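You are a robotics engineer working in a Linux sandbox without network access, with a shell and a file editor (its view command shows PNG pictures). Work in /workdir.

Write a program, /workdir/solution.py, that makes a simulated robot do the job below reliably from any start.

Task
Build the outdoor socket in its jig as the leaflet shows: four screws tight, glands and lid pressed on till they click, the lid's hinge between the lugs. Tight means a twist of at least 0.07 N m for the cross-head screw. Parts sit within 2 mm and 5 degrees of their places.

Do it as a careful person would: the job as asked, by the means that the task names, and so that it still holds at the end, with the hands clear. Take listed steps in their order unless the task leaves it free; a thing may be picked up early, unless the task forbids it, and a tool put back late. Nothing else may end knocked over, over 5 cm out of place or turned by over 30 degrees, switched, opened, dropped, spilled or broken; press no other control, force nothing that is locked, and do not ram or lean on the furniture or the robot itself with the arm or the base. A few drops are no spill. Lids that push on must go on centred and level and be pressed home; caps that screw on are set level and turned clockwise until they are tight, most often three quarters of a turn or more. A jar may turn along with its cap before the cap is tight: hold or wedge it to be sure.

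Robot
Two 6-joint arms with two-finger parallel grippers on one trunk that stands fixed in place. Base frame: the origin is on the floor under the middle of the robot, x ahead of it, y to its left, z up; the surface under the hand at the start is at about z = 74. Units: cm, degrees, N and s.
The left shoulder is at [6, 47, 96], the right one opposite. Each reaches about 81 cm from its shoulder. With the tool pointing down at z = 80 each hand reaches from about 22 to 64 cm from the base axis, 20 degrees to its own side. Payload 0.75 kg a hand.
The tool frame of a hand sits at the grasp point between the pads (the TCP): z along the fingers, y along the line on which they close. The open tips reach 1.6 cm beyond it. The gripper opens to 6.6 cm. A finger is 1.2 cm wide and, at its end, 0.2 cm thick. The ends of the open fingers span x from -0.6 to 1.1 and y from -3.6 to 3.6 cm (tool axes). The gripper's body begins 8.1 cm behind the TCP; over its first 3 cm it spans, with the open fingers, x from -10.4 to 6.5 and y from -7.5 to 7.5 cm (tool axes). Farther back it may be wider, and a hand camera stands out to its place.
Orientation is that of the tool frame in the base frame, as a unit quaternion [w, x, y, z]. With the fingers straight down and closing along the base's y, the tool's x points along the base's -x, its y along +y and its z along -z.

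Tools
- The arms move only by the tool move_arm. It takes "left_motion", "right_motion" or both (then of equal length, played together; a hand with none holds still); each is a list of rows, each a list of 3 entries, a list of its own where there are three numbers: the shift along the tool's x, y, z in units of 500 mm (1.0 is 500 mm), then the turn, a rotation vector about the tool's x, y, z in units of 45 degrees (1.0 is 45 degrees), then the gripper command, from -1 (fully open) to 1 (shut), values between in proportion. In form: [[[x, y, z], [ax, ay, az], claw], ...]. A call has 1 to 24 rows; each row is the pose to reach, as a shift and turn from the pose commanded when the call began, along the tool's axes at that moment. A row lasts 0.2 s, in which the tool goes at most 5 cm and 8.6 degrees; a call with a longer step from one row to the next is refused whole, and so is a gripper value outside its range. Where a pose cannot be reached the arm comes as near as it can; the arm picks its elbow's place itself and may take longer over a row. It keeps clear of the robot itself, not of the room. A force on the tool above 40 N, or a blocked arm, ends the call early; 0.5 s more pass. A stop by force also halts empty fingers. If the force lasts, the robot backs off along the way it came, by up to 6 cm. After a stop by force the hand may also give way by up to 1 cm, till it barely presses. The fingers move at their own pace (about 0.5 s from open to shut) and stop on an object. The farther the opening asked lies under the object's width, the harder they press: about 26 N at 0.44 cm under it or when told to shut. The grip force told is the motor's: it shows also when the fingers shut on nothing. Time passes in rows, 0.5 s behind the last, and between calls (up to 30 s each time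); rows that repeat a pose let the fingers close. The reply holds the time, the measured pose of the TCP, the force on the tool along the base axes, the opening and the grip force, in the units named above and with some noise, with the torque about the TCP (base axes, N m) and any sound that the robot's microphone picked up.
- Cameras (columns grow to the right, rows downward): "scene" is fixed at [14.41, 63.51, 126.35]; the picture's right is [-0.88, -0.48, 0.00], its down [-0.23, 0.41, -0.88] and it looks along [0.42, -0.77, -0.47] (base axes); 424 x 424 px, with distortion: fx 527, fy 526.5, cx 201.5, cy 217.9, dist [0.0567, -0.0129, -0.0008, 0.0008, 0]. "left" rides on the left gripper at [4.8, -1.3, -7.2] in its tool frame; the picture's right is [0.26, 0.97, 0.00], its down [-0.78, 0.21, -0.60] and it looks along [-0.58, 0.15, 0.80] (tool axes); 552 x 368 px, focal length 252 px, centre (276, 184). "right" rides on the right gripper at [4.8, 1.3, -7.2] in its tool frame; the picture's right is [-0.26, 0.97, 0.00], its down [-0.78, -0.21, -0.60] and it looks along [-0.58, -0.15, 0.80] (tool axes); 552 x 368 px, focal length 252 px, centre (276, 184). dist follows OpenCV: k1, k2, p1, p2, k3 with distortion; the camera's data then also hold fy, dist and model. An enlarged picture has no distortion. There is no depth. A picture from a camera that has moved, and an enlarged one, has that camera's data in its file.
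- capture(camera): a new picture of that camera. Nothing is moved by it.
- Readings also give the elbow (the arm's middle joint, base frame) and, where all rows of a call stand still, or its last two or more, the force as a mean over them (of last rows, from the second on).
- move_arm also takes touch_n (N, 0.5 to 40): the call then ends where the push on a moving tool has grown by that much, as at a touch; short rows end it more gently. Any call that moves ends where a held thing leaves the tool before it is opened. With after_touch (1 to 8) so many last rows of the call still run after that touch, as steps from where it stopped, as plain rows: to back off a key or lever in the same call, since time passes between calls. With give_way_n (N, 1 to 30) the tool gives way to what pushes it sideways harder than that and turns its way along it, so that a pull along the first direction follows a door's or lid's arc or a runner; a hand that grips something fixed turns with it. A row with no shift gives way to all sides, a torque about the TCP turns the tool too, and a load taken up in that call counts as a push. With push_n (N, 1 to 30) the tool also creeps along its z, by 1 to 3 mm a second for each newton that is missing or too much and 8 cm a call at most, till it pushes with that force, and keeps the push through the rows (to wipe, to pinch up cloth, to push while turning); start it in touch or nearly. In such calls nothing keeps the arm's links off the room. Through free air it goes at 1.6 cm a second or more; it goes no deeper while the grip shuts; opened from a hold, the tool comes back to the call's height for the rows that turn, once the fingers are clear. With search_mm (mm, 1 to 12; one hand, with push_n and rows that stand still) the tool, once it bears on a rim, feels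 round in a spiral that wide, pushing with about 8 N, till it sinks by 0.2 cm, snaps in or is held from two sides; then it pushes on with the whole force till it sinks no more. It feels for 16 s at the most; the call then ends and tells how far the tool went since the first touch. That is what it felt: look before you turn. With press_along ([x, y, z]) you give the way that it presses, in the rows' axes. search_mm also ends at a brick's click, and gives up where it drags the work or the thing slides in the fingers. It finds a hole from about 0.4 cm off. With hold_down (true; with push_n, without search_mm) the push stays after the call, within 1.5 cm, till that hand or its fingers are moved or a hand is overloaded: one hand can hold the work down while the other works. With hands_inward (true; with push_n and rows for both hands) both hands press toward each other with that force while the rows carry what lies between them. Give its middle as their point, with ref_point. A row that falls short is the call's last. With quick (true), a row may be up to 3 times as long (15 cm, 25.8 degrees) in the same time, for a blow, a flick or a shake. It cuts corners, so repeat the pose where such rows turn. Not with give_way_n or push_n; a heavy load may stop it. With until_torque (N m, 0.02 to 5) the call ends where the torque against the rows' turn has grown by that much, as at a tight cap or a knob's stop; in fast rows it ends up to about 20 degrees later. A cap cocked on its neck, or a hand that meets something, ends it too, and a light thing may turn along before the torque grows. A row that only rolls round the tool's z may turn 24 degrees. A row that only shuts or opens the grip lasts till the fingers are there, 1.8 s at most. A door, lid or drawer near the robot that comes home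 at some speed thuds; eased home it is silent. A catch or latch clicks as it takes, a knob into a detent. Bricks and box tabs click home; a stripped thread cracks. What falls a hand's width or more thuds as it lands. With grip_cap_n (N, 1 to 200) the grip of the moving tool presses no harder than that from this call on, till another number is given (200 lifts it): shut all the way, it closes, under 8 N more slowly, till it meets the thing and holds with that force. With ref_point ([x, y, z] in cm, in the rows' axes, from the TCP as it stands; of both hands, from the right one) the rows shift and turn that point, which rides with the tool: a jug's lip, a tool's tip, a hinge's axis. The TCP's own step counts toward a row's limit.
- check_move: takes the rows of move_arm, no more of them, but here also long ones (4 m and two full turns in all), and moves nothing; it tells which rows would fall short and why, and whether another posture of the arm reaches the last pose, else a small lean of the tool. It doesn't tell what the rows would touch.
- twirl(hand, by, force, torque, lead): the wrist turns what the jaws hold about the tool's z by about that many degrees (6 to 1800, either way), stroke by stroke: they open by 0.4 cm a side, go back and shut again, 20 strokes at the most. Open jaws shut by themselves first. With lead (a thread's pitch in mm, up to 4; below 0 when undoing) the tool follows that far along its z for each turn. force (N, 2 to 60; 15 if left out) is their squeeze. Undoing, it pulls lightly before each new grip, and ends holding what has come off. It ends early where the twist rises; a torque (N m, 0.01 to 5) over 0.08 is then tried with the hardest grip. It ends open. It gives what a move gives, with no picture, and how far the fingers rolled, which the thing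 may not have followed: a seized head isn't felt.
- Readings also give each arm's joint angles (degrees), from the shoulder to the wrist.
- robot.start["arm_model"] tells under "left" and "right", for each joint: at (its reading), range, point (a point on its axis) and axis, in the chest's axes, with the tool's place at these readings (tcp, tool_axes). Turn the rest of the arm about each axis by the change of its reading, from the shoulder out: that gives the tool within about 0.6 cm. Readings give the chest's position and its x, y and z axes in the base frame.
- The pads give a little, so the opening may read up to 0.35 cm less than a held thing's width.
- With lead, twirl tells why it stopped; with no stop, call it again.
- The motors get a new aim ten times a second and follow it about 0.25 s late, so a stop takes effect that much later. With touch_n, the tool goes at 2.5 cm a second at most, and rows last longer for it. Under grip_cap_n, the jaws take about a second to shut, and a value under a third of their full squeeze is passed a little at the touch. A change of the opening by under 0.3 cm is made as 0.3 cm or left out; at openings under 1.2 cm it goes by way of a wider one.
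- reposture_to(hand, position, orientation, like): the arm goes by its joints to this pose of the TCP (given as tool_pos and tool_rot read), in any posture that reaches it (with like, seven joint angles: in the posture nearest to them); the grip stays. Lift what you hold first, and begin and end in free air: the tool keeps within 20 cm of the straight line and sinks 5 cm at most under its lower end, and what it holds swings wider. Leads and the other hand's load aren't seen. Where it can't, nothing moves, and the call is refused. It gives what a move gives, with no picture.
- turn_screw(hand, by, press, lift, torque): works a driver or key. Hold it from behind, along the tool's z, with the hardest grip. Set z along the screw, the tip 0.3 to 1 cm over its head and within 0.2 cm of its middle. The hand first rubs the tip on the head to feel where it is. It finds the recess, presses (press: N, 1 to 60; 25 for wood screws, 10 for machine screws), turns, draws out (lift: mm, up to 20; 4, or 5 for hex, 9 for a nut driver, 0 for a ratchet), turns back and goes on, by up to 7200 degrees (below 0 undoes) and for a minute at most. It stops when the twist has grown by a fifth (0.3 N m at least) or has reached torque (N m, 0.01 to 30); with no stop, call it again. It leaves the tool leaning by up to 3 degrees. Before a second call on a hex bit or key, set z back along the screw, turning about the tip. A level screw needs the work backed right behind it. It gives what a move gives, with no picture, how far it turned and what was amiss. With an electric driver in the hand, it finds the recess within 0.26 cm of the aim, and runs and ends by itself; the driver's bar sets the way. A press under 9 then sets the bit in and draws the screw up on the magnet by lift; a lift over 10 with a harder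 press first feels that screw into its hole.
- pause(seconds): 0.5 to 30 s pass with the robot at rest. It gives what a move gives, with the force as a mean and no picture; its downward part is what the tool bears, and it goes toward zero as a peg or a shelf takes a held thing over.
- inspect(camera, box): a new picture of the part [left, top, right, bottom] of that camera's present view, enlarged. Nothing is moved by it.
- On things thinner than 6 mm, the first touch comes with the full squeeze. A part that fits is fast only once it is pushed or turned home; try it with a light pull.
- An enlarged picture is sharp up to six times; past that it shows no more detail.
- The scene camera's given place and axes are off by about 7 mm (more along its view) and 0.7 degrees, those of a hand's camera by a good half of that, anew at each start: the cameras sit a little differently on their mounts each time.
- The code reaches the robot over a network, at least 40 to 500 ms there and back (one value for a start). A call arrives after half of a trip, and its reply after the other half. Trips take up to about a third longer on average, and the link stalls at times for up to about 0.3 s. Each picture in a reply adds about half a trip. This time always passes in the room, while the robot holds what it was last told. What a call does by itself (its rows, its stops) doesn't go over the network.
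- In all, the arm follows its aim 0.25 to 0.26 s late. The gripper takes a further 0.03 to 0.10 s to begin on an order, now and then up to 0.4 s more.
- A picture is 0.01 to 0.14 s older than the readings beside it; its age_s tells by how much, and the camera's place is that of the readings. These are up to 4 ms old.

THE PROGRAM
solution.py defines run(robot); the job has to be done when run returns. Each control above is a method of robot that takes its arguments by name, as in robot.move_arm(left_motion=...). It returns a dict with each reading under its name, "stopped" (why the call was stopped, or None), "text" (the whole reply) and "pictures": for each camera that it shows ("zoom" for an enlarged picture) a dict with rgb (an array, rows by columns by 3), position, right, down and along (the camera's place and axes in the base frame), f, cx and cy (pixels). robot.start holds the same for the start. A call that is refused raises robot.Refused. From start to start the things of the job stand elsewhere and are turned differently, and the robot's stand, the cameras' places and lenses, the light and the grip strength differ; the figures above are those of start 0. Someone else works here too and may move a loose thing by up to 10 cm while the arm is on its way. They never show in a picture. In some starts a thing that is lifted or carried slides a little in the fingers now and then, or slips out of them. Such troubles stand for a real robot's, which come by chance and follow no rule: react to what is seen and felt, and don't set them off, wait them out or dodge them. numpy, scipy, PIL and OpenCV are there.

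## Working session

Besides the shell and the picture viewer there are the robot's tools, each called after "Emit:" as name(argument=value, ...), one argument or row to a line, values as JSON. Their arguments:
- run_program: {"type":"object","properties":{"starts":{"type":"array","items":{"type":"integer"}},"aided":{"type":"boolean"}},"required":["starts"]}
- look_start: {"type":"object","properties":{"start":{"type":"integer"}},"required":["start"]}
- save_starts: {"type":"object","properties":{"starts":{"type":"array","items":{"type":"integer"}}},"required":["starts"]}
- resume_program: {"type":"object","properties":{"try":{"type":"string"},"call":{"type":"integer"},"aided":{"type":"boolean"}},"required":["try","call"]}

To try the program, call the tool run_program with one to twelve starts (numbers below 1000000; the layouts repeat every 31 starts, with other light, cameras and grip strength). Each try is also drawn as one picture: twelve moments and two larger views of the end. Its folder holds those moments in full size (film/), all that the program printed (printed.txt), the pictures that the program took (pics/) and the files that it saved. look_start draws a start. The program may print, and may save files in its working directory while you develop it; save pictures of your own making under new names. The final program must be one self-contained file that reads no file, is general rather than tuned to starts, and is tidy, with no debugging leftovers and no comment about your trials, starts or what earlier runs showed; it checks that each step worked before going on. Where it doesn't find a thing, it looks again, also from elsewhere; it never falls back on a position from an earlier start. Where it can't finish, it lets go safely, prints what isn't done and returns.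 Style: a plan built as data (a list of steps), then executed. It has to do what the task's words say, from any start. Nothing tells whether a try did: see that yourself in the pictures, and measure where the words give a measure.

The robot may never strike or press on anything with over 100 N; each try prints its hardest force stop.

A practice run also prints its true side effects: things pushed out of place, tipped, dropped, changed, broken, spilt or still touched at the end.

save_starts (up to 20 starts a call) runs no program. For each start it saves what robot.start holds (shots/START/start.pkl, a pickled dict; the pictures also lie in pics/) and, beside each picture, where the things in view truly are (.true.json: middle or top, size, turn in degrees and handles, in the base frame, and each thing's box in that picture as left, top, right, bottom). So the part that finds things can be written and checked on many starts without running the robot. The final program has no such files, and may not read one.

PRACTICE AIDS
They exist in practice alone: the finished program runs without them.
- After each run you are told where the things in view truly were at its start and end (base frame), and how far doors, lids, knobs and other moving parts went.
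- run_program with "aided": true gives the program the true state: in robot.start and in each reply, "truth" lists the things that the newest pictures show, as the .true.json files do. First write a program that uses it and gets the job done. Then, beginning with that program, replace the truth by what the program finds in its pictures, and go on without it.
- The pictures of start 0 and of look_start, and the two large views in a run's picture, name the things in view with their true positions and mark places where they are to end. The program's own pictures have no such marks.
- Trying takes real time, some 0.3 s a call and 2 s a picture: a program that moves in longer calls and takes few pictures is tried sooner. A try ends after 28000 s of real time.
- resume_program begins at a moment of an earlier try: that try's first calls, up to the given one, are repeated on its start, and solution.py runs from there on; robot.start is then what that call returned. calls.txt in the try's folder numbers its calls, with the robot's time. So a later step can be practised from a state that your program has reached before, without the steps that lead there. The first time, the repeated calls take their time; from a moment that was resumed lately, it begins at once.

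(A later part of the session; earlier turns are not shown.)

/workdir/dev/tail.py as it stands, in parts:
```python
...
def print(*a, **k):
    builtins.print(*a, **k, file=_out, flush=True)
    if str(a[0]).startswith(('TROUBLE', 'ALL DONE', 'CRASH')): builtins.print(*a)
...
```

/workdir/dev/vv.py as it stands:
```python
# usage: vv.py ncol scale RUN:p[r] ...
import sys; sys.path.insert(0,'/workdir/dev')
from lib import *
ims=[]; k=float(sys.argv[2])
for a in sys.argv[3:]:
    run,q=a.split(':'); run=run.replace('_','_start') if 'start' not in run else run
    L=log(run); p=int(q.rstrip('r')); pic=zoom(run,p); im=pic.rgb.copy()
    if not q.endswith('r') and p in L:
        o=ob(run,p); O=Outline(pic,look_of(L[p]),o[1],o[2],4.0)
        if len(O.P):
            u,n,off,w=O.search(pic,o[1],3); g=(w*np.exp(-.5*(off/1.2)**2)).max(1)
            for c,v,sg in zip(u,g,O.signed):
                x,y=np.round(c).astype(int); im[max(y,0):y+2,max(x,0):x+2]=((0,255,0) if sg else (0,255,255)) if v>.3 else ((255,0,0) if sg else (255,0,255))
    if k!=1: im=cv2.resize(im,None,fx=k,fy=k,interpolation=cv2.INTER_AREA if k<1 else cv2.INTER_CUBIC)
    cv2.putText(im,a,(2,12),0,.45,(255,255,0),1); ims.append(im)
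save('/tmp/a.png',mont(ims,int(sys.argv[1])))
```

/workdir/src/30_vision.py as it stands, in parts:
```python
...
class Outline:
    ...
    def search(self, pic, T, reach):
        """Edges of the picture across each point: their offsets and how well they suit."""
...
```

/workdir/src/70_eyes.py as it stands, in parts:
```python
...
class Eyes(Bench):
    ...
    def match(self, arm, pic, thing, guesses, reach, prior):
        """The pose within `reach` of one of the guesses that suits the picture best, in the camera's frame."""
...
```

View /tmp/a.png

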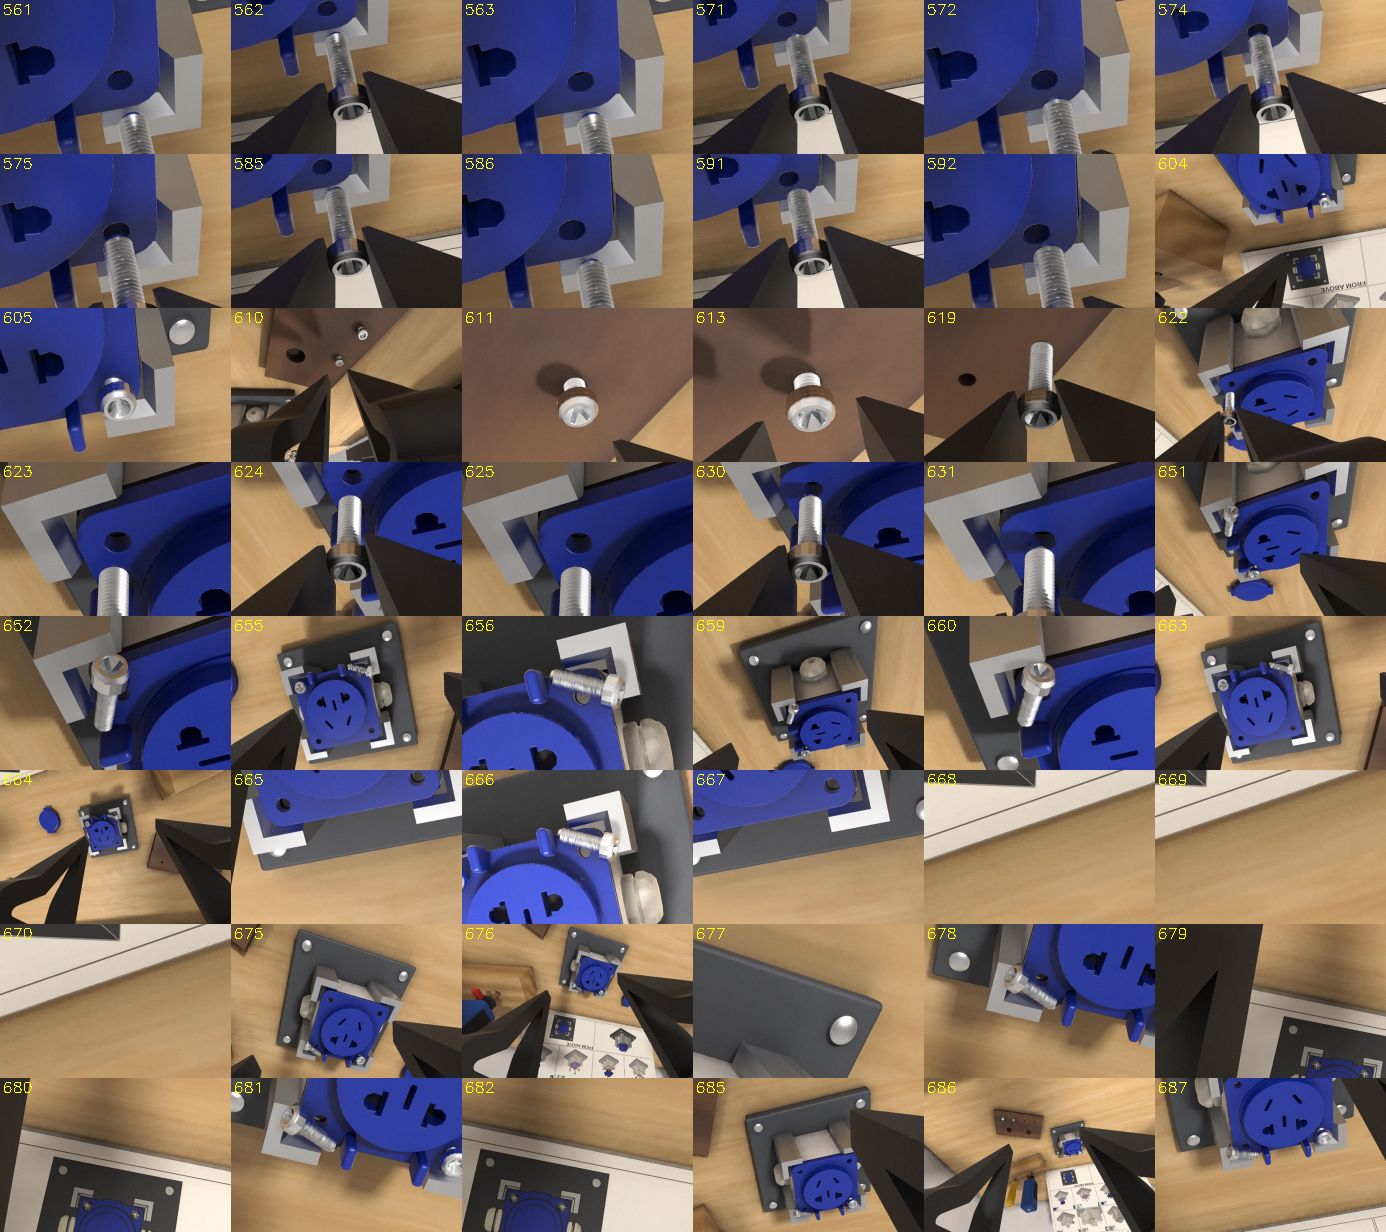

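```bash
cd /workdir; export OMP_NUM_THREADS=1 OPENBLAS_NUM_THREADS=1; python3 dev/screwstat.py 66 73; awk "/^STEP 10 /,/^STEP 11 /" runs/073_start205/dev.txt | grep -v "chi \|MARK\|doubt" | cut -c1-170 | head -70
```

```text
[(0, 38), (1, 162), (2, 17), (3, 5), (4, 3), (6, 1), (14, 1), (22, 1)]
{'067_start167': [14, 0, 0, 0], '067_start177': [4, 1, 2, 1], '070_start190': [1, 1, 22, 0], '072_start211': [1, 1, 1, 4], '073_start202': [6, 1, 1, 1], '073_start206': [4, 1, 1, 1]}
0 0.04 26 0.96
0.04 0.08 75 0.89
0.08 0.12 59 0.85
0.12 0.16 35 0.86
0.16 0.2 18 0.61
0.2 0.25 5 0.8
0.25 9 11 0.45
mean off [-0.00231441 -0.01113537] [0.09196718 0.07985535] lineup [4.06113537e-03 1.28778599e-19] [0.03901199 0.03524091]
0 190 0.88
1 28 0.71
2 11 0.45
3 6 0.5
4 3 0.0
5 3 0.33
6 2 0.0
7 2 0.0
STEP 10 stand screw 2 in its hole
[529] plan ('screw 2', (False,), 'right', 22, array([-0. ,  0. , -0.4]), 'n', array([53.08, -7.41]), -53, array([ 0.05,  0.37, -0.93]), True)
[530] jaws (1.6, 1.56)
  [534 p142] r sees stand 0.77 n368 reach 1.3 d [ 0.11  0.08 -0.03] [-0.   0.  -0.4]
  [535 p143] r sees screw 2 0.46 n133 reach 0.7 d [-0.01  0.11 -0.08] [-0.5 -0.1  0.2]
  [537 p144] r sees screw 2 0.55 n164 reach 0.4 d [-0.01 -0.02  0.01] [ 0.1  0.1 -0. ]
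  [539 p145] r sees screw 2 0.55 n162 reach 0.4 d [ 0.01 -0.    0.01] [-0.1  0.1 -0. ]
[540] settle (array([-0.05,  0.05,  0.04]), array([-0.06, -0.07,  0.08]))
[542] jaws (0, 0.83)
  [544 p146] r sees screw 2 0.92 n226 reach 0.3 d [ 0.03 -0.04 -0.09] [0.4 0.3 0.2]
[544] pick (True, 0.83, array([ 0.09, -0.07, -0.13,  0.2 ,  0.51,  0.15]))
  [548 p147] r sees jig 0.70 n1271 reach 0.3 d [ 0.01  0.03 -0.  ] [ 0.7 -0.3 -0. ]
  [549 p148] r sees screw hole 0.89 n60 reach 0.3 d [ 0.01 -0.01  0.01] [-0. -0.  0.]
  [550 p149] r sees screw 2 0.98 n226 reach 0.2 d [-0.01 -0.03  0.01] [ 0.2 -0.   0.1]
  [551 p150] r sees screw hole 0.84 n60 reach 0.1 d [ 0.01 -0.01  0.03] [ 0. -0.  0.]
  line up [ 0.05 -0.18  0.85] [-0.5  0.4 -0.3]
[557] settle (array([-0.  ,  0.09, -0.1 ]), array([0.08, 0.06, 0.07]))
  [558 p151] r sees screw 2 0.97 n227 reach 0.2 d [-0.   -0.02  0.01] [-0.  -0.   0.1]
  [559 p152] r sees screw hole 0.80 n47 reach 0.2 d [-0.03 -0.02 -0.01] [-0. -0. -0.]
  line up [ 0.02  0.1  -0.09] [0.1 0.  0.1]
[562] settle (array([-0.  ,  0.  , -0.12]), array([-0.17, -0.1 , -0.06]))
  [563 p153] r sees screw 2 0.97 n227 reach 0.2 d [-0. -0.  0.] [ 0.  -0.   0.1]
  [564 p154] r sees screw hole 0.90 n39 reach 0.2 d [-0.   -0.01  0.  ] [-0.  0. -0.]
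  line up [ 0.   -0.   -0.12] [-0.1 -0.1  0. ]
   feel left 1.13 short 1.11 [-0.02 -0.02  1.11] [-0.2 -0.6  0.1]
   feel left 0.88 short 0.81 [-0.    0.    0.81] [-0.  -0.4 -0.2]
   feel left 0.63 short 0.59 [-0.06 -0.01  0.59] [-0.5 -0.4  0.1]
   feel left 0.38 short 0.45 [-0.05 -0.    0.45] [ 0.2 -0.4  0.3]
   feel left 0.13 short 0.07 [-0.06 -0.01  0.07] [-0.6 -1.4 -0.2]
   feel left -0.12 short -0.02 [ 0.01  0.01 -0.02] [-0.5 -1.4  1.4]
[571] jaws (1.3, 1.31)
[573] jaws (6.6, 6.6)
  [574 p155] r sees jig 0.78 n1497 reach 0.3 d [-0.01  0.03  0.  ] [-0.1 -0.2  0.1]
  [575 p156] r sees screw 2 0.54 n128 reach 0.2 d [-0.15  0.   -0.04] [ -6.6 -13.3   0.4]
  misfit screw 2 [ -0.09  -0.12  -0.03   6.52 -13.27   0.37]
CPU 5
STEP 11 stand screw 3 in its hole
```

```bash
cd /workdir; for r in 073_start202 073_start206; do echo == $r; awk "/^STEP 9 /,/^STEP 10 /" runs/$r/dev.txt | grep -v "chi \|MARK\|doubt\|settle\|jaws" | cut -c1-150 | awk '/pick/{p=1} p||/plan/' | head -90; done
```

```text
== 073_start202
[464] plan ('screw 1', (False,), 'right', 29, array([ 0. , -0. , -0.4]), 'n', array([52.93, -2.54]), 7, array([ 0.48,  0.06, -0.87]), True)
[481] pick (True, 0.79, array([ 0.13,  0.01, -0.12, -5.91,  0.19,  0.27]))
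  [484 p130] r sees jig 0.82 n1052 reach 0.3 d [ 0.02 -0.03 -0.02] [-0.  -0.  -0.3]
  [485 p131] r sees screw hole 0.50 n58 reach 0.3 d [ 0.04  0.   -0.01] [-0.1  0.1 -0. ]
  [486 p132] r sees screw 1 0.83 n202 reach 0.2 d [-0.07  0.01  0.04] [-0.2 -0.6  0. ]
  [487 p133] r sees screw hole 0.50 n58 reach 0.1 d [0.05 0.02 0.02] [-0.1  0.1 -0. ]
  line up [-0.13 -0.08  0.49] [-0.6  0.1  0.3]
  [492 p134] r sees screw 1 0.79 n200 reach 0.2 d [ 0.09 -0.   -0.07] [0.9 0.7 0. ]
  [493 p135] r sees screw hole 0.56 n43 reach 0.2 d [ 0.   -0.01 -0.01] [ 0. -0. -0.]
  line up [ 0.07  0.06 -0.14] [ 0.9  0.5 -0.1]
  [500 p136] r sees screw 1 0.84 n204 reach 0.2 d [-0.05 -0.01  0.05] [ 0.5 -0.6  0. ]
  [501 p137] r sees screw hole 0.48 n59 reach 0.2 d [ 0.01 -0.02 -0.02] [ 0.1 -0.1  0. ]
  line up [-0.06 -0.01  0.18] [ 0.5 -0.6  0.1]
   feel left 1.43 short 1.54 [-0.06 -0.08  1.54] [-2.7 -3.9 -0.7]
   feel left 1.18 short 1.34 [-0.01 -0.01  1.34] [-1.3 -1.8 -0.2]
   feel left 0.93 short 1.13 [0.04 0.07 1.13] [-2.  -2.7 -0. ]
   feel left 0.68 short 0.97 [0.09 0.04 0.97] [-1.7 -3.   0.4]
   feel left 0.43 short 0.80 [0.12 0.06 0.8 ] [-2.2 -3.2  0.9]
   feel left 0.18 short 0.55 [0.08 0.05 0.55] [0.7 0.3 2.5]
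   wriggle [0. 0. 0.] [0. 0. 0.] [0.13 0.08 0.54] [-0.3 -0.8  4.2]
   wriggle [0. 0. 0.] [-0.13 -0.08  0.  ] [0.13 0.09 0.54] [1.7 1.2 4.8]
   wriggle [0.14 0.   0.  ] [-0.13 -0.09  0.  ] [0.12 0.08 0.55] [-2.8 -3.   2. ]
   wriggle [0.14 0.   0.  ] [-0.1  -0.16  0.  ] [0.13 0.06 0.54] [0.9 1.  4.8]
   wriggle [-0.12  0.08  0.  ] [-0.05 -0.08  0.  ] [0.09 0.05 0.53] [ 0.1 -1.4  5.6]
   wriggle [-0.12  0.08  0.  ] [-0.26 -0.04  0.  ] [0.06 0.05 0.52] [3.9 2.4 5.1]
   wriggle [ 0.04 -0.14  0.  ] [-0.22 -0.    0.  ] [0.03 0.04 0.53] [-0.9 -0.6  4. ]
   wriggle [ 0.04 -0.14  0.  ] [-0.2  -0.18  0.  ] [-0.02 -0.03  0.49] [0.3 1.2 8. ]
   wriggle [0.04 0.14 0.  ] [-0.07 -0.14  0.  ] [0.06 0.   0.5 ] [-4.9 -5.   4.1]
   wriggle [0.04 0.14 0.  ] [-0.08 -0.    0.  ] [0.12 0.05 0.51] [-5.4 -6.4  4.4]
   wriggle [-0.12 -0.08  0.  ] [-0.08  0.04  0.  ] [0.09 0.03 0.52] [3.8 3.2 2.4]
   wriggle [-0.12 -0.08  0.  ] [-0.29 -0.08  0.  ] [-0.13  0.    0.53] [3.8 3.4 1.8]
  [521 p138] r sees screw 1 0.79 n201 reach 0.2 d [ 0.18 -0.01 -0.13] [ 3.8 -2.8 -0.1]
  [522 p139] r sees screw hole 0.92 n24 reach 0.2 d [0.14 0.09 0.13] [ 0. -0. -0.]
  line up [ 0.12  0.1  -0.25] [ 3.7 -2.6  0.1]
  [528 p140] r sees screw 1 0.87 n208 reach 0.2 d [-0.05 -0.    0.04] [ 0.1 -1.1  0.1]
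  [529 p141] r sees screw hole 0.00 n0 reach 0.2 d [-0.05 -0.   -0.05] [ 0.   0.4 -0. ]
  line up [ 0.01 -0.03  0.1 ] [ 0.1 -1.3  0.1]
   feel left 1.35 short 1.45 [-0.3   0.21  1.45] [-3.7 -4.  -0.5]
   feel left 1.10 short 1.19 [-0.28  0.2   1.19] [-3.8 -3.8 -0.3]
   feel left 0.85 short 1.06 [-0.19  0.36  1.06] [-4.  -3.8 -0.3]
   feel left 0.60 short 1.05 [-0.03  0.46  1.05] [-1.2 -0.9  6.1]
   wriggle [-0.  0.  0.] [0. 0. 0.] [-0.12  0.32  0.34] [1.2 2.6 4. ]
   wriggle [-0.  0.  0.] [ 0.12 -0.25  0.  ] [ 0.15 -0.21  0.14] [ 3.   4.4 -0.1]
   feel left 0.61 short 1.07 [ 0.31 -0.06  1.07] [-6.8 -8.2  1.6]
   feel left 0.36 short 1.06 [0.39 0.01 1.06] [-6.4 -8.3  3. ]
  [539 p142] r sees screw 1 0.89 n207 reach 0.2 d [-0.05  0.    0.04] [ 0.2 -0.3  0.1]
  [540 p143] r sees screw hole 0.00 n0 reach 0.2 d [-0.06 -0.06 -0.05] [-0.2  0.4 -0.2]
  line up [-0.07 -0.04  0.25] [ 0.3 -0.  -0.1]
  [547 p144] r sees screw 1 0.91 n206 reach 0.2 d [ 0. -0. -0.] [ 0.5 -0.2  0. ]
  [548 p145] r sees screw hole 0.00 n0 reach 0.2 d [-0.07 -0.12 -0.06] [-0.4  0.4 -0.4]
  line up [-0.02 -0.08 -0.08] [ 0.6 -0.  -0. ]
  [555 p146] r sees screw 1 0.82 n206 reach 0.2 d [ 0.02 -0.   -0.01] [ 0.4 -0.2 -0. ]
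  [556 p147] r sees screw hole 0.52 n61 reach 0.2 d [-0.03 -0.09 -0.03] [-0.1 -0.1  0. ]
  line up [0.1  0.08 0.12] [ 0.7 -0.1 -0.2]
  [559 p148] r sees screw 1 0.84 n207 reach 0.2 d [-0.01  0.    0.01] [-0.3 -0.1  0. ]
  [560 p149] r sees screw hole 0.49 n60 reach 0.2 d [-0.04 -0.08 -0.03] [-0.1 -0.1  0. ]
  line up [ 0.01 -0.01  0.1 ] [-0.5 -0.   0.5]
   feel left 1.35 short 1.42 [-0.01  0.01  1.42] [0.7 1.2 0.5]
   feel left 1.10 short 1.14 [-0.03  0.04  1.14] [0.7 1.2 0.2]
   feel left 0.85 short 1.10 [0.06 0.15 1.1 ] [2.4 2.4 1.4]
   feel left 0.60 short 1.10 [0.09 0.18 1.1 ] [1.6 2.6 2.7]
   wriggle [-0.  0.  0.] [0. 0. 0.] [ 0.14 -0.04  0.36] [0.2 1.4 0.6]
   wriggle [-0.  0.  0.] [-0.14  0.04  0.  ] [-0.04  0.25  0.43] [ 2.5  2.6 -0.4]
   wriggle [ 0.02 -0.2  -0.  ] [-0.05 -0.1   0.  ] [0.08 0.   0.39] [3.8 5.4 1. ]
   wriggle [ 0.02 -0.2  -0.  ] [-0.11 -0.31  0.  ] [ 0.13 -0.29  0.38] [4.  4.6 1.2]
   wriggle [-0.02  0.2   0.  ] [-0.11 -0.11  0.  ] [0.01 0.24 0.37] [-2.7 -3.6  0.5]
  [571 p150] r sees screw 1 0.90 n207 reach 0.2 d [-0.  0. -0.] [ 0.1 -0.2  0. ]
  [572 p151] r sees screw hole 0.00 n0 reach 0.3 d [-0.07 -0.09 -0.06] [-0.3  0.5 -0.3]
  line up [ 0.18 -0.17  0.02] [-0.5  0.4 -0.7]
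  [579 p152] r sees screw 1 0.89 n208 reach 0.2 d [-0.01 -0.    0.01] [-0.1 -0.2  0. ]
  [580 p153] r sees screw hole 0.49 n45 reach 0.3 d [-0.01 -0.06 -0.04] [ 0. -0. -0.]
  line up [-0.01  0.06  0.1 ] [-0.1 -0.2  0.3]
   feel left 1.35 short 1.47 [-0.01 -0.    1.47] [-1.9 -1.2 -0.1]
   feel left 1.10 short 1.19 [-0.01  0.02  1.19] [-0.4 -0.1  0.4]
   feel left 0.85 short 1.10 [0.03 0.01 1.1 ] [-0.5 -0.3  0.4]
   feel left 0.60 short 1.09 [0.09 0.07 1.09] [-1.9 -1.7  2. ]
   feel left 0.35 short 1.09 [0.1  0.07 1.09] [-2.5 -2.4  4. ]
   wriggle [-0.  0.  0.] [0. 0. 0.] [0.11 0.13 0.38] [-1.9 -2.4  1.3]
   wriggle [-0.  0.  0.] [-0.11 -0.13  0.  ] [-0.13 -0.13  0.4 ] [1.8 2.6 1.3]
   wriggle [ 0.02 -0.2  -0.  ] [0.01 0.   0.  ] [-0.03 -0.14  0.4 ] [-3.2 -3.   0.6]
   wriggle [-0.02  0.2   0.  ] [0.01 0.   0.  ] [-0.14  0.42  0.39] [-3.6 -4.5  0.5]
   wriggle [-0.02  0.2   0.  ] [ 0.12 -0.22  0.  ] [-0.12  0.4   0.39] [2.8 3.9 1.2]
  [592 p154] r sees screw 1 0.92 n205 reach 0.2 d [-0.  0.  0.] [-0.4 -0.5  0.1]
  [593 p155] r sees screw hole 0.00 n0 reach 0.3 d [-0.09 -0.09 -0.07] [-0.3  0.5 -0.3]
  line up [-0.19 -0.01  0.76] [-0.4 -0.6  0.2]
  [600 p156] r sees screw 1 0.86 n208 reach 0.2 d [-0.01  0.    0.01] [0.4 0.1 0. ]
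  [601 p157] r sees screw hole 0.76 n33 reach 0.3 d [ 0.06 -0.02  0.11] [ 0.1  0.  -0. ]
  line up [-0.06 -0.05 -0.35] [0.4 0.3 0.2]
  [605 p158] r sees screw 1 0.83 n206 reach 0.2 d [ 0.03 -0.   -0.02] [ 0.5 -0.1 -0. ]
  [606 p159] r sees screw hole 0.47 n61 reach 0.3 d [-0.02 -0.09 -0.03] [-0.1 -0.1  0. ]
== 073_start206
[853] plan ('screw 1', (False,), 'left', 44, array([ 0. ,  0. , -0.4]), 'n', array([52.98, -2.69]), 7, array([ 0.18, -0.67, -0.72]), True)
[874] pick (True, 0.81, array([ 0.01, -0.04, -0.06, -4.1 , -1.65, -0.25]))
  [877 p225] l sees jig 0.77 n876 reach 0.3 d [-0.02 -0.02  0.02] [-0.6 -0.1 -0. ]
  [878 p226] l sees screw hole 0.56 n59 reach 0.3 d [ 0.01 -0.01  0.03] [-0.1 -0.1  0. ]
  [879 p227] l sees screw 1 0.88 n218 reach 0.2 d [ 0.01 -0.04 -0.02] [ 0.1  0.1 -0. ]
  [880 p228] l sees screw hole 0.56 n58 reach 0.2 d [-0.    0.    0.02] [-0.1 -0.1  0. ]
  line up [0.3  0.31 1.25] [0.3 0.3 0.4]
  [883 p229] l sees screw 1 0.88 n218 reach 0.2 d [-0.  0.  0.] [ 0.1 -0.1 -0. ]
  [884 p230] l sees screw hole 0.54 n58 reach 0.2 d [-0.  0.  0.] [-0.  -0.1 -0. ]
  line up [-0.01  0.    0.17] [-0.1 -0.2 -0.1]
   feel left 1.42 short 1.45 [-0.08 -0.02  1.45] [ 0.4 -0.3 -0.1]
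   feel left 1.17 short 1.34 [-0.05 -0.18  1.34] [-3.7  2.6 -0. ]
   feel left 0.92 short 1.15 [ 0.03 -0.29  1.15] [-3.6  2.6  0.5]
   feel left 0.67 short 1.13 [ 0.1  -0.39  1.13] [ 0.8 -0.5  3.8]
   wriggle [ 0.  0. -0.] [0. 0. 0.] [ 0.02 -0.16  0.41] [ 3.8 -3.3  1.1]
   wriggle [ 0.  0. -0.] [-0.02  0.16  0.  ] [ 0.1  -0.18  0.36] [ 1.9 -2.3  3.3]
   wriggle [-0.19 -0.05  0.  ] [-0.06  0.17  0.  ] [-0.02 -0.07  0.33] [ 4.1 -3.2  1. ]
   wriggle [-0.19 -0.05  0.  ] [-0.23  0.19  0.  ] [-0.14  0.06  0.34] [ 4.4 -3.3  0.4]
   wriggle [ 0.19  0.05 -0.  ] [-0.14  0.04  0.  ] [ 0.12 -0.11  0.34] [-4.3  3.2  2.1]
   wriggle [ 0.19  0.05 -0.  ] [-0.07  0.2   0.  ] [ 0.11 -0.01  0.33] [ 2.9 -3.   1.4]
  [896 p231] l sees screw 1 0.89 n212 reach 0.2 d [ 0.04 -0.09  0.03] [-6.2 -0.1 -0. ]
  [897 p232] l sees screw hole 0.00 n0 reach 0.2 d [-0.05  0.05 -0.09] [ 0.5  0.3 -0.1]
  line up [ 0.1  -0.25  0.04] [-6.  0.  0.]
  [904 p233] l sees screw 1 0.94 n218 reach 0.2 d [-0.02  0.06  0.02] [-2.1 -0.5  0. ]
  [905 p234] l sees screw hole 0.46 n18 reach 0.2 d [-0.03  0.01 -0.04] [ 0.  0. -0.]
  line up [0.18 0.11 0.12] [-2.4 -0.3 -0. ]
  [909 p235] l sees screw 1 0.95 n223 reach 0.2 d [-0.02  0.07  0.04] [-0.6 -0.3  0. ]
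  [910 p236] l sees screw hole 0.00 n0 reach 0.2 d [-0.01  0.03 -0.05] [0. 0. 0.]
  line up [-0.01  0.09  0.15] [-0.8 -0.1  0. ]
  [917 p237] l sees screw 1 0.96 n223 reach 0.2 d [-0.01  0.02  0.02] [-0.3 -0.3 -0. ]
  [918 p238] l sees screw hole 0.00 n0 reach 0.2 d [-0.12 -0.12  0.09] [-0.7  0.2 -0.6]
  line up [-0.17  0.01 -0.19] [-0.1  0.1 -0.3]
  [925 p239] l sees screw 1 0.95 n220 reach 0.2 d [-0.  0.  0.] [-0.1 -0.1 -0. ]
  [926 p240] l sees screw hole 0.00 n0 reach 0.3 d [-0.03 -0.04 -0.07] [-0.1  0.   0. ]
  line up [-0.15  0.14 -0.17] [ 0.2  0.2 -0.1]
   feel left 1.08 short 1.51 [ 0.13 -0.12  1.51] [-1.9  1.4 -0.2]
   feel left 0.83 short 1.52 [ 0.18 -0.11  1.52] [-0.2 -0.1  0.1]
   feel left 0.58 short 1.01 [ 0.1  -0.04  1.01] [ 2.1 -2.   4.5]
   wriggle [0. 0. 0.] [0. 0. 0.] [ 0.09 -0.05  0.48] [-3.   2.6  0.3]
   wriggle [0. 0. 0.] [-0.09  0.05  0.  ] [ 0.01 -0.06  0.32] [ 4.4 -3.4  0.4]
   wriggle [-0.19 -0.05 -0.  ] [-0.05  0.02  0.  ] [-0.04 -0.03  0.33] [ 5.1 -4.1  0.4]
   wriggle [-0.19 -0.05 -0.  ] [-0.2  0.   0. ] [-0.17 -0.06  0.32] [ 3.4 -2.4  0.2]
   wriggle [0.19 0.05 0.  ] [-0.1  0.   0. ] [0.28 0.01 0.37] [-3.9  3.6  0.7]
   wriggle [0.19 0.05 0.  ] [-0.19  0.04  0.  ] [0.18 0.09 0.33] [ 3.9 -2.8  0.2]
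  [937 p241] l sees screw 1 0.92 n220 reach 0.2 d [ 0.01 -0.03  0.07] [-2.6 -1.3 -0. ]
  [938 p242] l sees screw hole 0.00 n0 reach 0.3 d [-0.07  0.02 -0.05] [ 0.2  0.3 -0.2]
  line up [0.11 0.04 0.31] [-2.4 -1.4  0. ]
  [945 p243] l sees screw 1 0.71 n230 reach 0.2 d [-0.05  0.1   0.13] [6.2 0.1 0.1]
  [946 p244] l sees screw hole 0.00 n0 reach 0.3 d [-0.12  0.02 -0.05] [0. 0. 0.]
  line up [-0.    0.12  1.61] [ 5.9 -0.7 -0.1]
  [953 p245] l sees screw 1 0.86 n220 reach 0.2 d [ 0.   -0.03 -0.01] [2.1 0.3 0. ]
  [954 p246] l sees screw hole 0.00 n0 reach 0.3 d [-0.11 -0.   -0.05] [ 0.2  0.4 -0.4]
  line up [-0.01 -0.1  -0.01] [2.1 0.1 0.2]
  [959 p247] l sees screw 1 0.87 n220 reach 0.2 d [ 0.01 -0.03 -0.01] [ 1.6  0.2 -0. ]
  [960 p248] l sees screw hole 0.00 n0 reach 0.3 d [-0.07  0.01 -0.04] [ 0.2  0.3 -0.3]
  line up [-0.05  0.02  0.03] [ 1.9  0.2 -0.1]
  [964 p249] l sees screw 1 0.85 n219 reach 0.2 d [ 0.01 -0.03 -0.02] [ 0.5  0.1 -0.1]
  [965 p250] l sees screw hole 0.00 n0 reach 0.3 d [-0.1   0.   -0.05] [ 0.2  0.4 -0.4]
  line up [ 0.01 -0.02  0.04] [ 0.7 -0.  -0.1]
   feel left 1.29 short 1.24 [ 0.07 -0.04  1.24] [ 2.6 -1.8  0. ]
   feel left 1.04 short 1.17 [ 0.08 -0.09  1.17] [ 3.5 -2.2  2.2]
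   wriggle [ 0.  0. -0.] [0. 0. 0.] [ 0.11 -0.1   0.45] [-1.6  1.7  3.2]
   wriggle [ 0.  0. -0.] [-0.11  0.1   0.  ] [ 0.1  -0.09  0.46] [ 4.6 -3.6  0.7]
   wriggle [-0.19 -0.05  0.01] [-0.11  0.1   0.  ] [-0.19  0.08  0.21] [ 3.3 -2.6 -1.2]
   wriggle [-0.19 -0.05  0.01] [-0.11 -0.04  0.  ] [-0.21 -0.08  0.46] [-3.9  3.5  0.9]
   wriggle [ 0.19  0.05 -0.01] [-0.06 -0.02  0.  ] [ 0.19 -0.04  0.46] [-4.   2.2  0.5]
   wriggle [ 0.19  0.05 -0.01] [-0.05  0.07  0.  ] [ 0.28 -0.03  0.45] [-0.   0.2  4.1]
  [975 p251] l sees screw 1 0.83 n220 reach 0.2 d [ 0.01 -0.01 -0.  ] [ 0.3  0.5 -0. ]
  [976 p252] l sees screw hole 0.62 n62 reach 0.3 d [-0.11  0.01 -0.03] [-0.1 -0.2 -0. ]
  line up [ 0.36 -0.4   0.76] [-0.3 -0.1 -0. ]
  [979 p253] l sees screw 1 0.86 n218 reach 0.2 d [ 0.01 -0.02 -0.01] [-0.1  0.2 -0. ]
  [980 p254] l sees screw hole 0.54 n57 reach 0.3 d [ 0.02  0.01 -0.01] [-0.  -0.2  0. ]
  line up [ 0.   -0.05  0.16] [-0.   0.2 -0. ]
   feel left 1.41 short 1.48 [-0.04 -0.05  1.48] [ 0.5 -0.5  0.1]
   feel left 1.16 short 1.36 [-0.06 -0.05  1.36] [-0.  -0.1 -0.3]
   feel left 0.91 short 1.16 [-0.05 -0.1   1.16] [ 0.2 -0.1  0.4]
   feel left 0.66 short 1.14 [ 0.01 -0.14  1.14] [-3.2  3.1  3.4]
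   wriggle [ 0.  0. -0.] [0. 0. 0.] [ 0.03 -0.13  0.41] [-0.7  0.1  3.5]
   wriggle [ 0.  0. -0.] [-0.03  0.13  0.  ] [ 0.07 -0.03  0.2 ] [ 1.4 -1.7 -0.4]
   wriggle [-0.19 -0.05  0.01] [-0.01  0.07  0.  ] [-0.08  0.19 -0.03] [ 3.6 -2.9 -0.4]
   feel left 0.44 short 0.74 [0.07 0.01 0.74] [-6.8  5.7  1. ]
   feel left 0.19 short 0.66 [ 0.16 -0.1   0.66] [-7.5  6.8  2.3]
   wriggle [0. 0. 0.] [0. 0. 0.] [ 0.1  -0.05  0.47] [-1.7  1.6  2.9]
   wriggle [0. 0. 0.] [-0.1   0.05  0.  ] [ 0.09 -0.06  0.48] [ 3.8 -2.8  0.3]
   wriggle [0.14 0.   0.  ] [-0.1   0.06  0.  ] [ 0.12 -0.05  0.48] [-3.1  2.4  1.1]
   wriggle [-0.12  0.08  0.  ] [-0.05  0.03  0.  ] [-0.01  0.09  0.15] [ 5.2 -3.7 -1. ]
  [997 p255] l sees jig 0.79 n878 reach 0.3 d [-0.07  0.02  0.02] [-0.2 -0.2  0.2]
  [998 p256] l sees screw 1 0.54 n112 reach 0.2 d [-0.03 -0.09 -0.06] [13.2  2.4 -0. ]
  misfit screw 1 [-0.06 -0.02  0.   13.38  0.69 -0.  ]
CPU 6
```

```bash
cd /workdir; cat dev/stress.py; cat dev/full.py; cat dev/ed.py; cat src/30_vision.py | sed -n 95,232p
```

```text
# drops parts on purpose, to try the recovery.  Header: SEED, MOST, ODDS, LATE (share of drops that come over the seat), UPTO, CAP
class Capped(Exception): pass
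def experiment(b):
    import time,traceback,collections
    rng=np.random.default_rng(int(abs(b.robot.start['left_wrist_force'][0])*1000+b.robot.start['left_tool_pos'][0]*100+b.robot.start['right_tool_pos'][2]*1e4)+SEED)
    drops=collections.Counter(); _send=Arm.send; _pick=Hands.pick; _bring=Job.bring; began=[0]
    kind=lambda part: part.name.split()[-1] if 'screw' not in part.name else 'screw'
    def pick(self,arm,part,grip):
        arm.fuse=None
        r=_pick(self,arm,part,grip)
        if r and drops[part.name]<MOST and rng.random()<ODDS.get(kind(part),0):
            arm.fuse=int(rng.integers(0,22))
        return r
    def drop(self,aims,k,**o):
        part,claw,self.fuse=self.held,self.claw,None; drops[part.name]+=1
        _send(self,aims[:k+1],0)
        self.held=None; self.claw=float(np.clip(1-2*(self.width+0.7)/OPEN,-1,1))
        print('DROP',part.name,(self.T@self.grip)[:3,3])
        _send(self,aims[k:k+4],1); self.claw=claw; _send(self,[self.aim],3)
        part.T=self.T@self.grip; part.lose(True); raise Slipped('dropped '+part.name)
    def bring(self,part):
        arm,grip,seat=r=_bring(self,part)
        if drops[part.name]<MOST and rng.random()<LATE.get(kind(part),0):
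            d=SPREAD.get(kind(part),3); T=pose(np.r_[rng.uniform(-d,d,2),rng.uniform(1.5,4)])@arm.T@arm.grip@turned(rng.uniform(-1,1,3)*(10,10,20))@inv(arm.grip)
            if arm.solve(T,arm.q) is not None: arm.go(T,rest=2)
            drop(arm,[arm.aim]*4,0)
        return r
    def send(self,aims,rest=1,**o):
        if b.robot.n-began[0]>CAP: raise Capped()
        if self.held and self.held is not b.driver and getattr(self,'fuse',None) is not None and len(aims)>1:
            if self.fuse<len(aims): drop(self,aims,self.fuse)
            self.fuse-=len(aims)
        return _send(self,aims,rest,**o)
    Arm.send=send; Hands.pick=pick; Job.bring=bring
    for k,(task,step,*args) in enumerate(make_plan(b)):
        if k<(b.extra or 0) or 13<=k<=17 or k>UPTO: continue
        b.extra=k; mark(b,'s%d'%k); print('STEP',k,task); t0=time.process_time(); began[0]=b.robot.n
        for attempt in range(7):
            try: step(*args); break
            except (Trouble,b.robot.Refused) as e: print('TROUBLE in' if 'dropped' not in str(e) else 'trouble in',k,task,':',e)
            except Capped: print('TROUBLE: capped in',k); return
            if time.process_time()-t0>CAP*1.5: print('TROUBLE: slow in',k); return
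        else: print('TROUBLE: gave up; drops',sum(drops.values())); return
        print('CPU %.0f'%(time.process_time()-t0))
    print('ALL DONE; drops',sum(drops.values()))
def experiment(b):
    import time,traceback
    for k,(task,step,*args) in enumerate(make_plan(b)):
        if k<(b.extra or 0): continue
        b.extra=k; mark(b,'s%d'%k); print('STEP',k,task); t0=time.process_time()
        for attempt in range(7):
            try: step(*args); break
            except (Trouble,b.robot.Refused) as e: print('TROUBLE in',k,task,':',e)
        else: b.give_up(); return
        print('CPU %.0f'%(time.process_time()-t0))
    print('ALL DONE')
def sub(f,a,b,n=1):
    f='/workdir/src/'+f if '/' not in f else f
    if not f.endswith('.py'): f+='.py'
    s=open(f).read(); assert a in s,(f,a); open(f,'w').write(s.replace(a,b,n))
        known = differs & ~(np.isinf(d_out) & pic.off_bench(u) & (kind != 2))
        self.look = np.where(mine[:, None], LOOK[m_in], -LOOK[m_out]) * known[:, None]
        keep = free & ((kind == 2) | own & (differs | (kind == 1) | (d_out > z + 0.25 + slack)))
        dark = (MATERIAL['black'], MATERIAL['slate'])
        keep &= ~(np.isin(m_in, dark) & np.isin(m_out, dark) & (kind != 2))
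        keep &= ~((kind == 1) & (m_in != material))
        if others:
            wide = cast(others, pic.rays(np.vstack([u - 5 * n, u + 5 * n])))[0].reshape(2, -1)
            keep &= wide.min(0) > z - 0.6
        self.P, self.D, self.look = self.P[keep], self.D[keep], self.look[keep]
        self.signed = self.look.any(1)

    def project(self, pic, T):
        """Pixels of the points, and the edges' outward normals there."""
        u = pic.pixels(apply(T, self.P))
        t = unit(pic.pixels(apply(T, self.P + 0.01 * self.D)) - u)
        return u, np.c_[t[:, 1], -t[:, 0]]

    def slopes(self, pic, T, pivot):
        """How far each point moves along its normal per cm and per degree about the pivot."""
        _, n = self.project(pic, T)
        C = apply(T, self.P)
        g = np.c_[n, -np.sum(n * C[:, :2], 1) / C[:, 2]] * (pic.f / C[:, 2:])
        g = g @ T[:3, :3]
        return np.c_[g, np.radians(np.cross(self.P - pivot, g))]

    def search(self, pic, T, reach):
        """Edges of the picture across each point: their offsets and how well they suit."""
        u, n = self.project(pic, T)
        s = np.arange(-reach - 3, reach + 4)
        t = np.c_[-n[:, 1], n[:, 0]]
        line = u[:, None] + s[:, None] * n[:, None]
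        c = sum(pic.colours(line + k * t[:, None]) for k in (-1.5, 0, 1.5)) / 3
        step = np.log(c[:, :-4] + 10) - np.log(c[:, 4:] + 10)
        slope = c[:, 1:-3] - c[:, 3:-1]
        plain = np.where(self.signed[:, None], 0.25, 0.6) * norm(step, axis=2) / 1.7
        suits = np.einsum('nsk,nk->ns', step, self.look)
        suits = np.where(self.signed[:, None], np.maximum(suits, plain * 0.6), plain)
        g = norm(slope, axis=2)
        left, mid, right = g[:, :-2], g[:, 1:-1], g[:, 2:]
        peak = (mid >= left) & (mid > right)
        offset = s[3:-3] + np.where(peak, 0.5 * (left - right) / np.minimum(left - 2 * mid + right, -1e-6), 0)
        suits = suits[:, 1:-1] ** 2
        return u, n, offset, peak * suits / (suits + 0.15 ** 2) * pic.holds(line[:, 3:-3], 1)


class Fit:
    """A pose in the camera's frame, with the share of the outline that the picture bears out.

    `evidence` counts the points that are borne out beyond chance; `merit` is that against the thing's size.
    """

    def __init__(self, T, score=0.0, count=0, info=None, evidence=-np.inf):
        self.T, self.score, self.count, self.evidence = T, score, count, evidence
        self.shown, self.merit = 1.0, -np.inf
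        self.info = np.zeros((6, 6)) if info is None else info


def spread(across, along, tilt, yaw, up=Z):
    """Prior weights for a pose that is known to so many cm and degrees across and along its own direction `up`."""
    axis = np.outer(up, up)
    return (np.kron(np.diag([across ** -2.0, tilt ** -2.0]), np.eye(3) - axis) +
            np.kron(np.diag([along ** -2.0, yaw ** -2.0]), axis))


def blur(covariance):
    """By how many cm a pose with that covariance is uncertain."""
    return math.sqrt(np.linalg.eigvalsh(covariance[:3, :3])[-1])


def refine(pic, shape, T, others=(), prior=None, mean=None, widths=(5, 2.5, 1.2, 0.8), spacing=4.0):
    """Moves a pose till the shape's outline lies on the picture's edges."""
    prior = spread(1, 1, 5, 8) if prior is None else prior
    mean = T if mean is None else mean
    fit = Fit(T)
    haze = np.hypot(0.4, 0.008 * pic.f / max(apply(T, shape.centre)[2], 3))
    for width in widths:
        outline = Outline(pic, shape, T, others, spacing)
        if len(outline.P) < 8:
            return Fit(T)
        trust = 60 / (60 + len(outline.P) * spacing / 4) / (haze + 0.3 * width) ** 2
        for _ in range(2):
            _, _, offset, weight = outline.search(pic, T, int(2.5 * width + 2))
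            J = outline.slopes(pic, T, np.zeros(3))
            away, d = untwist(inv(mean) @ T), np.zeros(6)
            for _ in range(6):
                near = weight * np.exp(-0.5 * ((offset - (J @ d)[:, None]) / width) ** 2)
                total = near.sum(1)
                w = trust * total / (total + 0.25)
                aim = np.sum(near * offset, 1) / np.maximum(total, 1e-9)
                info = (J.T * w) @ J
                d = np.linalg.solve(info + prior, (J.T * w) @ aim - prior @ away)
            T = T @ twist(d)
        share, borne = np.where(outline.signed, 1.0, 0.3), np.minimum(near.max(1) * 1.3, 1)
        fit = Fit(T, float(borne @ share / share.sum()), len(J), info, np.sum(borne - 0.35))
    return fit


def sweep(pic, shape, guesses, reach, others=(), grain=2.0, keep=1):
    """Slides each guessed pose across the picture, shrunk by `grain`, by up to `reach` pixels.

    Gives the best ones, each as it looks there and as it was turned in the guess.
    """
    small = cv2.resize(pic.smooth, None, fx=1 / grain, fy=1 / grain, interpolation=cv2.INTER_AREA)
    small = cv2.GaussianBlur(np.log(small + 10), (0, 0), 0.8)
    gx, gy = (cv2.Sobel(small, cv2.CV_32F, *d) / 3 for d in ((1, 0), (0, 1)))
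    k = int(np.ceil(reach / grain))
    maps, found = {}, []

    def response(look, sector):
        if (look, sector) not in maps:
            a = sector * np.pi / 8
            g = -(gx * np.cos(a) + gy * np.sin(a)), gx * np.sin(a) - gy * np.cos(a)
            across, along = (v @ np.float32(look) if any(look) else norm(v, axis=2) * 0.35 for v in g)
            v = np.maximum(across - 0.8 * np.abs(along), 0) ** 2
            maps[look, sector] = np.pad(v / (v + 0.12 ** 2), k + 1)
        return maps[look, sector]

    for T in guesses:
        outline = Outline(pic, shape, T, others, 3.0 * grain)
        if len(outline.P) < 8:
            continue
        u, n = outline.project(pic, T)
        u = np.clip((u + 0.5) / grain, 0, np.array(small.shape[1::-1]) - 1).astype(int) + 1
        sectors = np.round(np.arctan2(n[:, 1], n[:, 0]) * 8 / np.pi).astype(int) % 16
        share = np.where(outline.signed, 1.0, 0.3)
        total = np.zeros((2 * k + 1, 2 * k + 1), np.float32)
        for (i, j), look, sector, w in zip(u, outline.look.tolist(), sectors, share):
            total += w * response(tuple(look), sector)[j:j + 2 * k + 1, i:i + 2 * k + 1]
        centre = apply(T, shape.centre)
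        for _ in range(math.ceil(keep / len(guesses))):
            j, i = np.unravel_index(total.argmax(), total.shape)
            ray = pic.rays(pic.pixels(centre) + np.array([i - k, j - k]) * grain)
            slid = pose(R=swing(centre, ray)) @ T
            found.append((total[j, i] / (share.sum() + 5), slid, pose(slid[:3, 3], T)))
            total[max(j - 5, 0):j + 6, max(i - 5, 0):i + 6] = 0
    return [f[1:] for f in sorted(found, key=lambda f: -f[0])[:keep]]
```

```bash
cd /workdir; cat > /tmp/s.py <<'EOF'
import re,glob,numpy as np
R=[];V=[]
for f in sorted(glob.glob('runs/0[67]*_start*/dev.txt')):
    if int(f[5:8])<64: continue
    step=None;prev=None
    for l in open(f):
        m=re.match(r'STEP (\d+)',l)
        if m: step=int(m[1]);continue
        m=re.search(r'p(\d+)\] . sees screw (\d) (\S+) n(\d+) reach (\S+) d \[(.*?)\] \[(.*?)\]',l)
        if m: prev=(f[5:-8],int(m[1]),int(m[2]),float(m[3]),int(m[4]),np.round(np.array(m[6].split(),float),2),m[7])
        if m and step in (13,14,15,16): R.append(prev)
        if 'misfit screw' in l: V.append(prev)
for name,A in (('drive',R),('verify',V)):
    s=np.array([r[3] for r in A]);print(name,len(s),np.percentile(s,[0,1,2,5,10,25,50,75,100]).round(2),'count',np.percentile([r[4] for r in A],[0,2,10,50]))
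    print(' lateral',np.percentile([np.hypot(*r[5][:2]) for r in A],[50,90,98,100]))
    for r in sorted(A,key=lambda r:r[3])[:8]: print('  ',*r)
EOF
python3 /tmp/s.py
```

```text
drive 234 [0.37 0.42 0.45 0.55 0.61 0.64 0.68 0.72 0.8 ] count [80. 87. 92. 97.]
 lateral [0.04242641 0.07515074 0.10100514 0.23345235]
   070_start192 235 2 0.37 91 [ 0.02 -0.   -0.01]  0.  -0.1  0. 
   065_start161 227 1 0.4 90 [0.16 0.04 0.09]  0. -0.  0.
   065_start161 215 1 0.41 95 [-0.12  0.05  0.05] -0.   0.1  0. 
   072_start196 220 1 0.43 87 [-0.01 -0.07 -0.01]  0.  0. -0.
   065_start161 221 1 0.44 90 [-0.06 -0.07 -0.01] -0.1 -0.1 -0. 
   065_start161 233 1 0.45 91 [-0.23 -0.04  0.01] -0.   0.1  0. 
   065_start161 247 1 0.51 91 [-0.02 -0.02  0.06] 0.  0.1 0. 
   065_start161 239 1 0.52 82 [ 0.03 -0.    0.05] -0. -0. -0.
verify 237 [0.44 0.47 0.48 0.49 0.52 0.57 0.61 0.66 0.92] count [106.   110.72 114.6  128.  ]
 lateral [0.05830952 0.12311301 0.17527965 0.36124784]
   065_start164 126 1 0.44 143 [-0.04  0.01 -0.  ]  1.8 -8.1 -0.1
   065_start164 175 4 0.45 160 [-0.07 -0.09 -0.02]  5.7 -7.1 -0.6
   065_start159 156 1 0.47 122 [-0.03  0.02  0.03] -2.2  5.  -0.2
   067_start171 200 4 0.47 158 [-0.07  0.   -0.  ]  4.  -8.2  0.5
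   070_start179 187 1 0.47 130 [-0.13 -0.01 -0.05]   5.1 -13.6   0. 
   065_start163 152 1 0.48 120 [-0.04  0.05 -0.07] -0.8 -2.  -0.3
   065_start164 140 2 0.48 155 [-0.02 -0.14 -0.01]  7.6 -1.4  0.3
   065_start165 165 2 0.48 140 [-0.07 -0.04 -0.  ]  6.8 -7.  -0.1
```

```bash
cd /workdir; export OMP_NUM_THREADS=1 OPENBLAS_NUM_THREADS=1; python3 dev/vv.py 4 0.62 070_192:235 065_161:227 065_161:215 072_196:220 065_161:221 065_161:233 065_164:126 065_164:175 065_159:156 067_171:200 070_179:187 065_163:152
```

```text
(no output)
```

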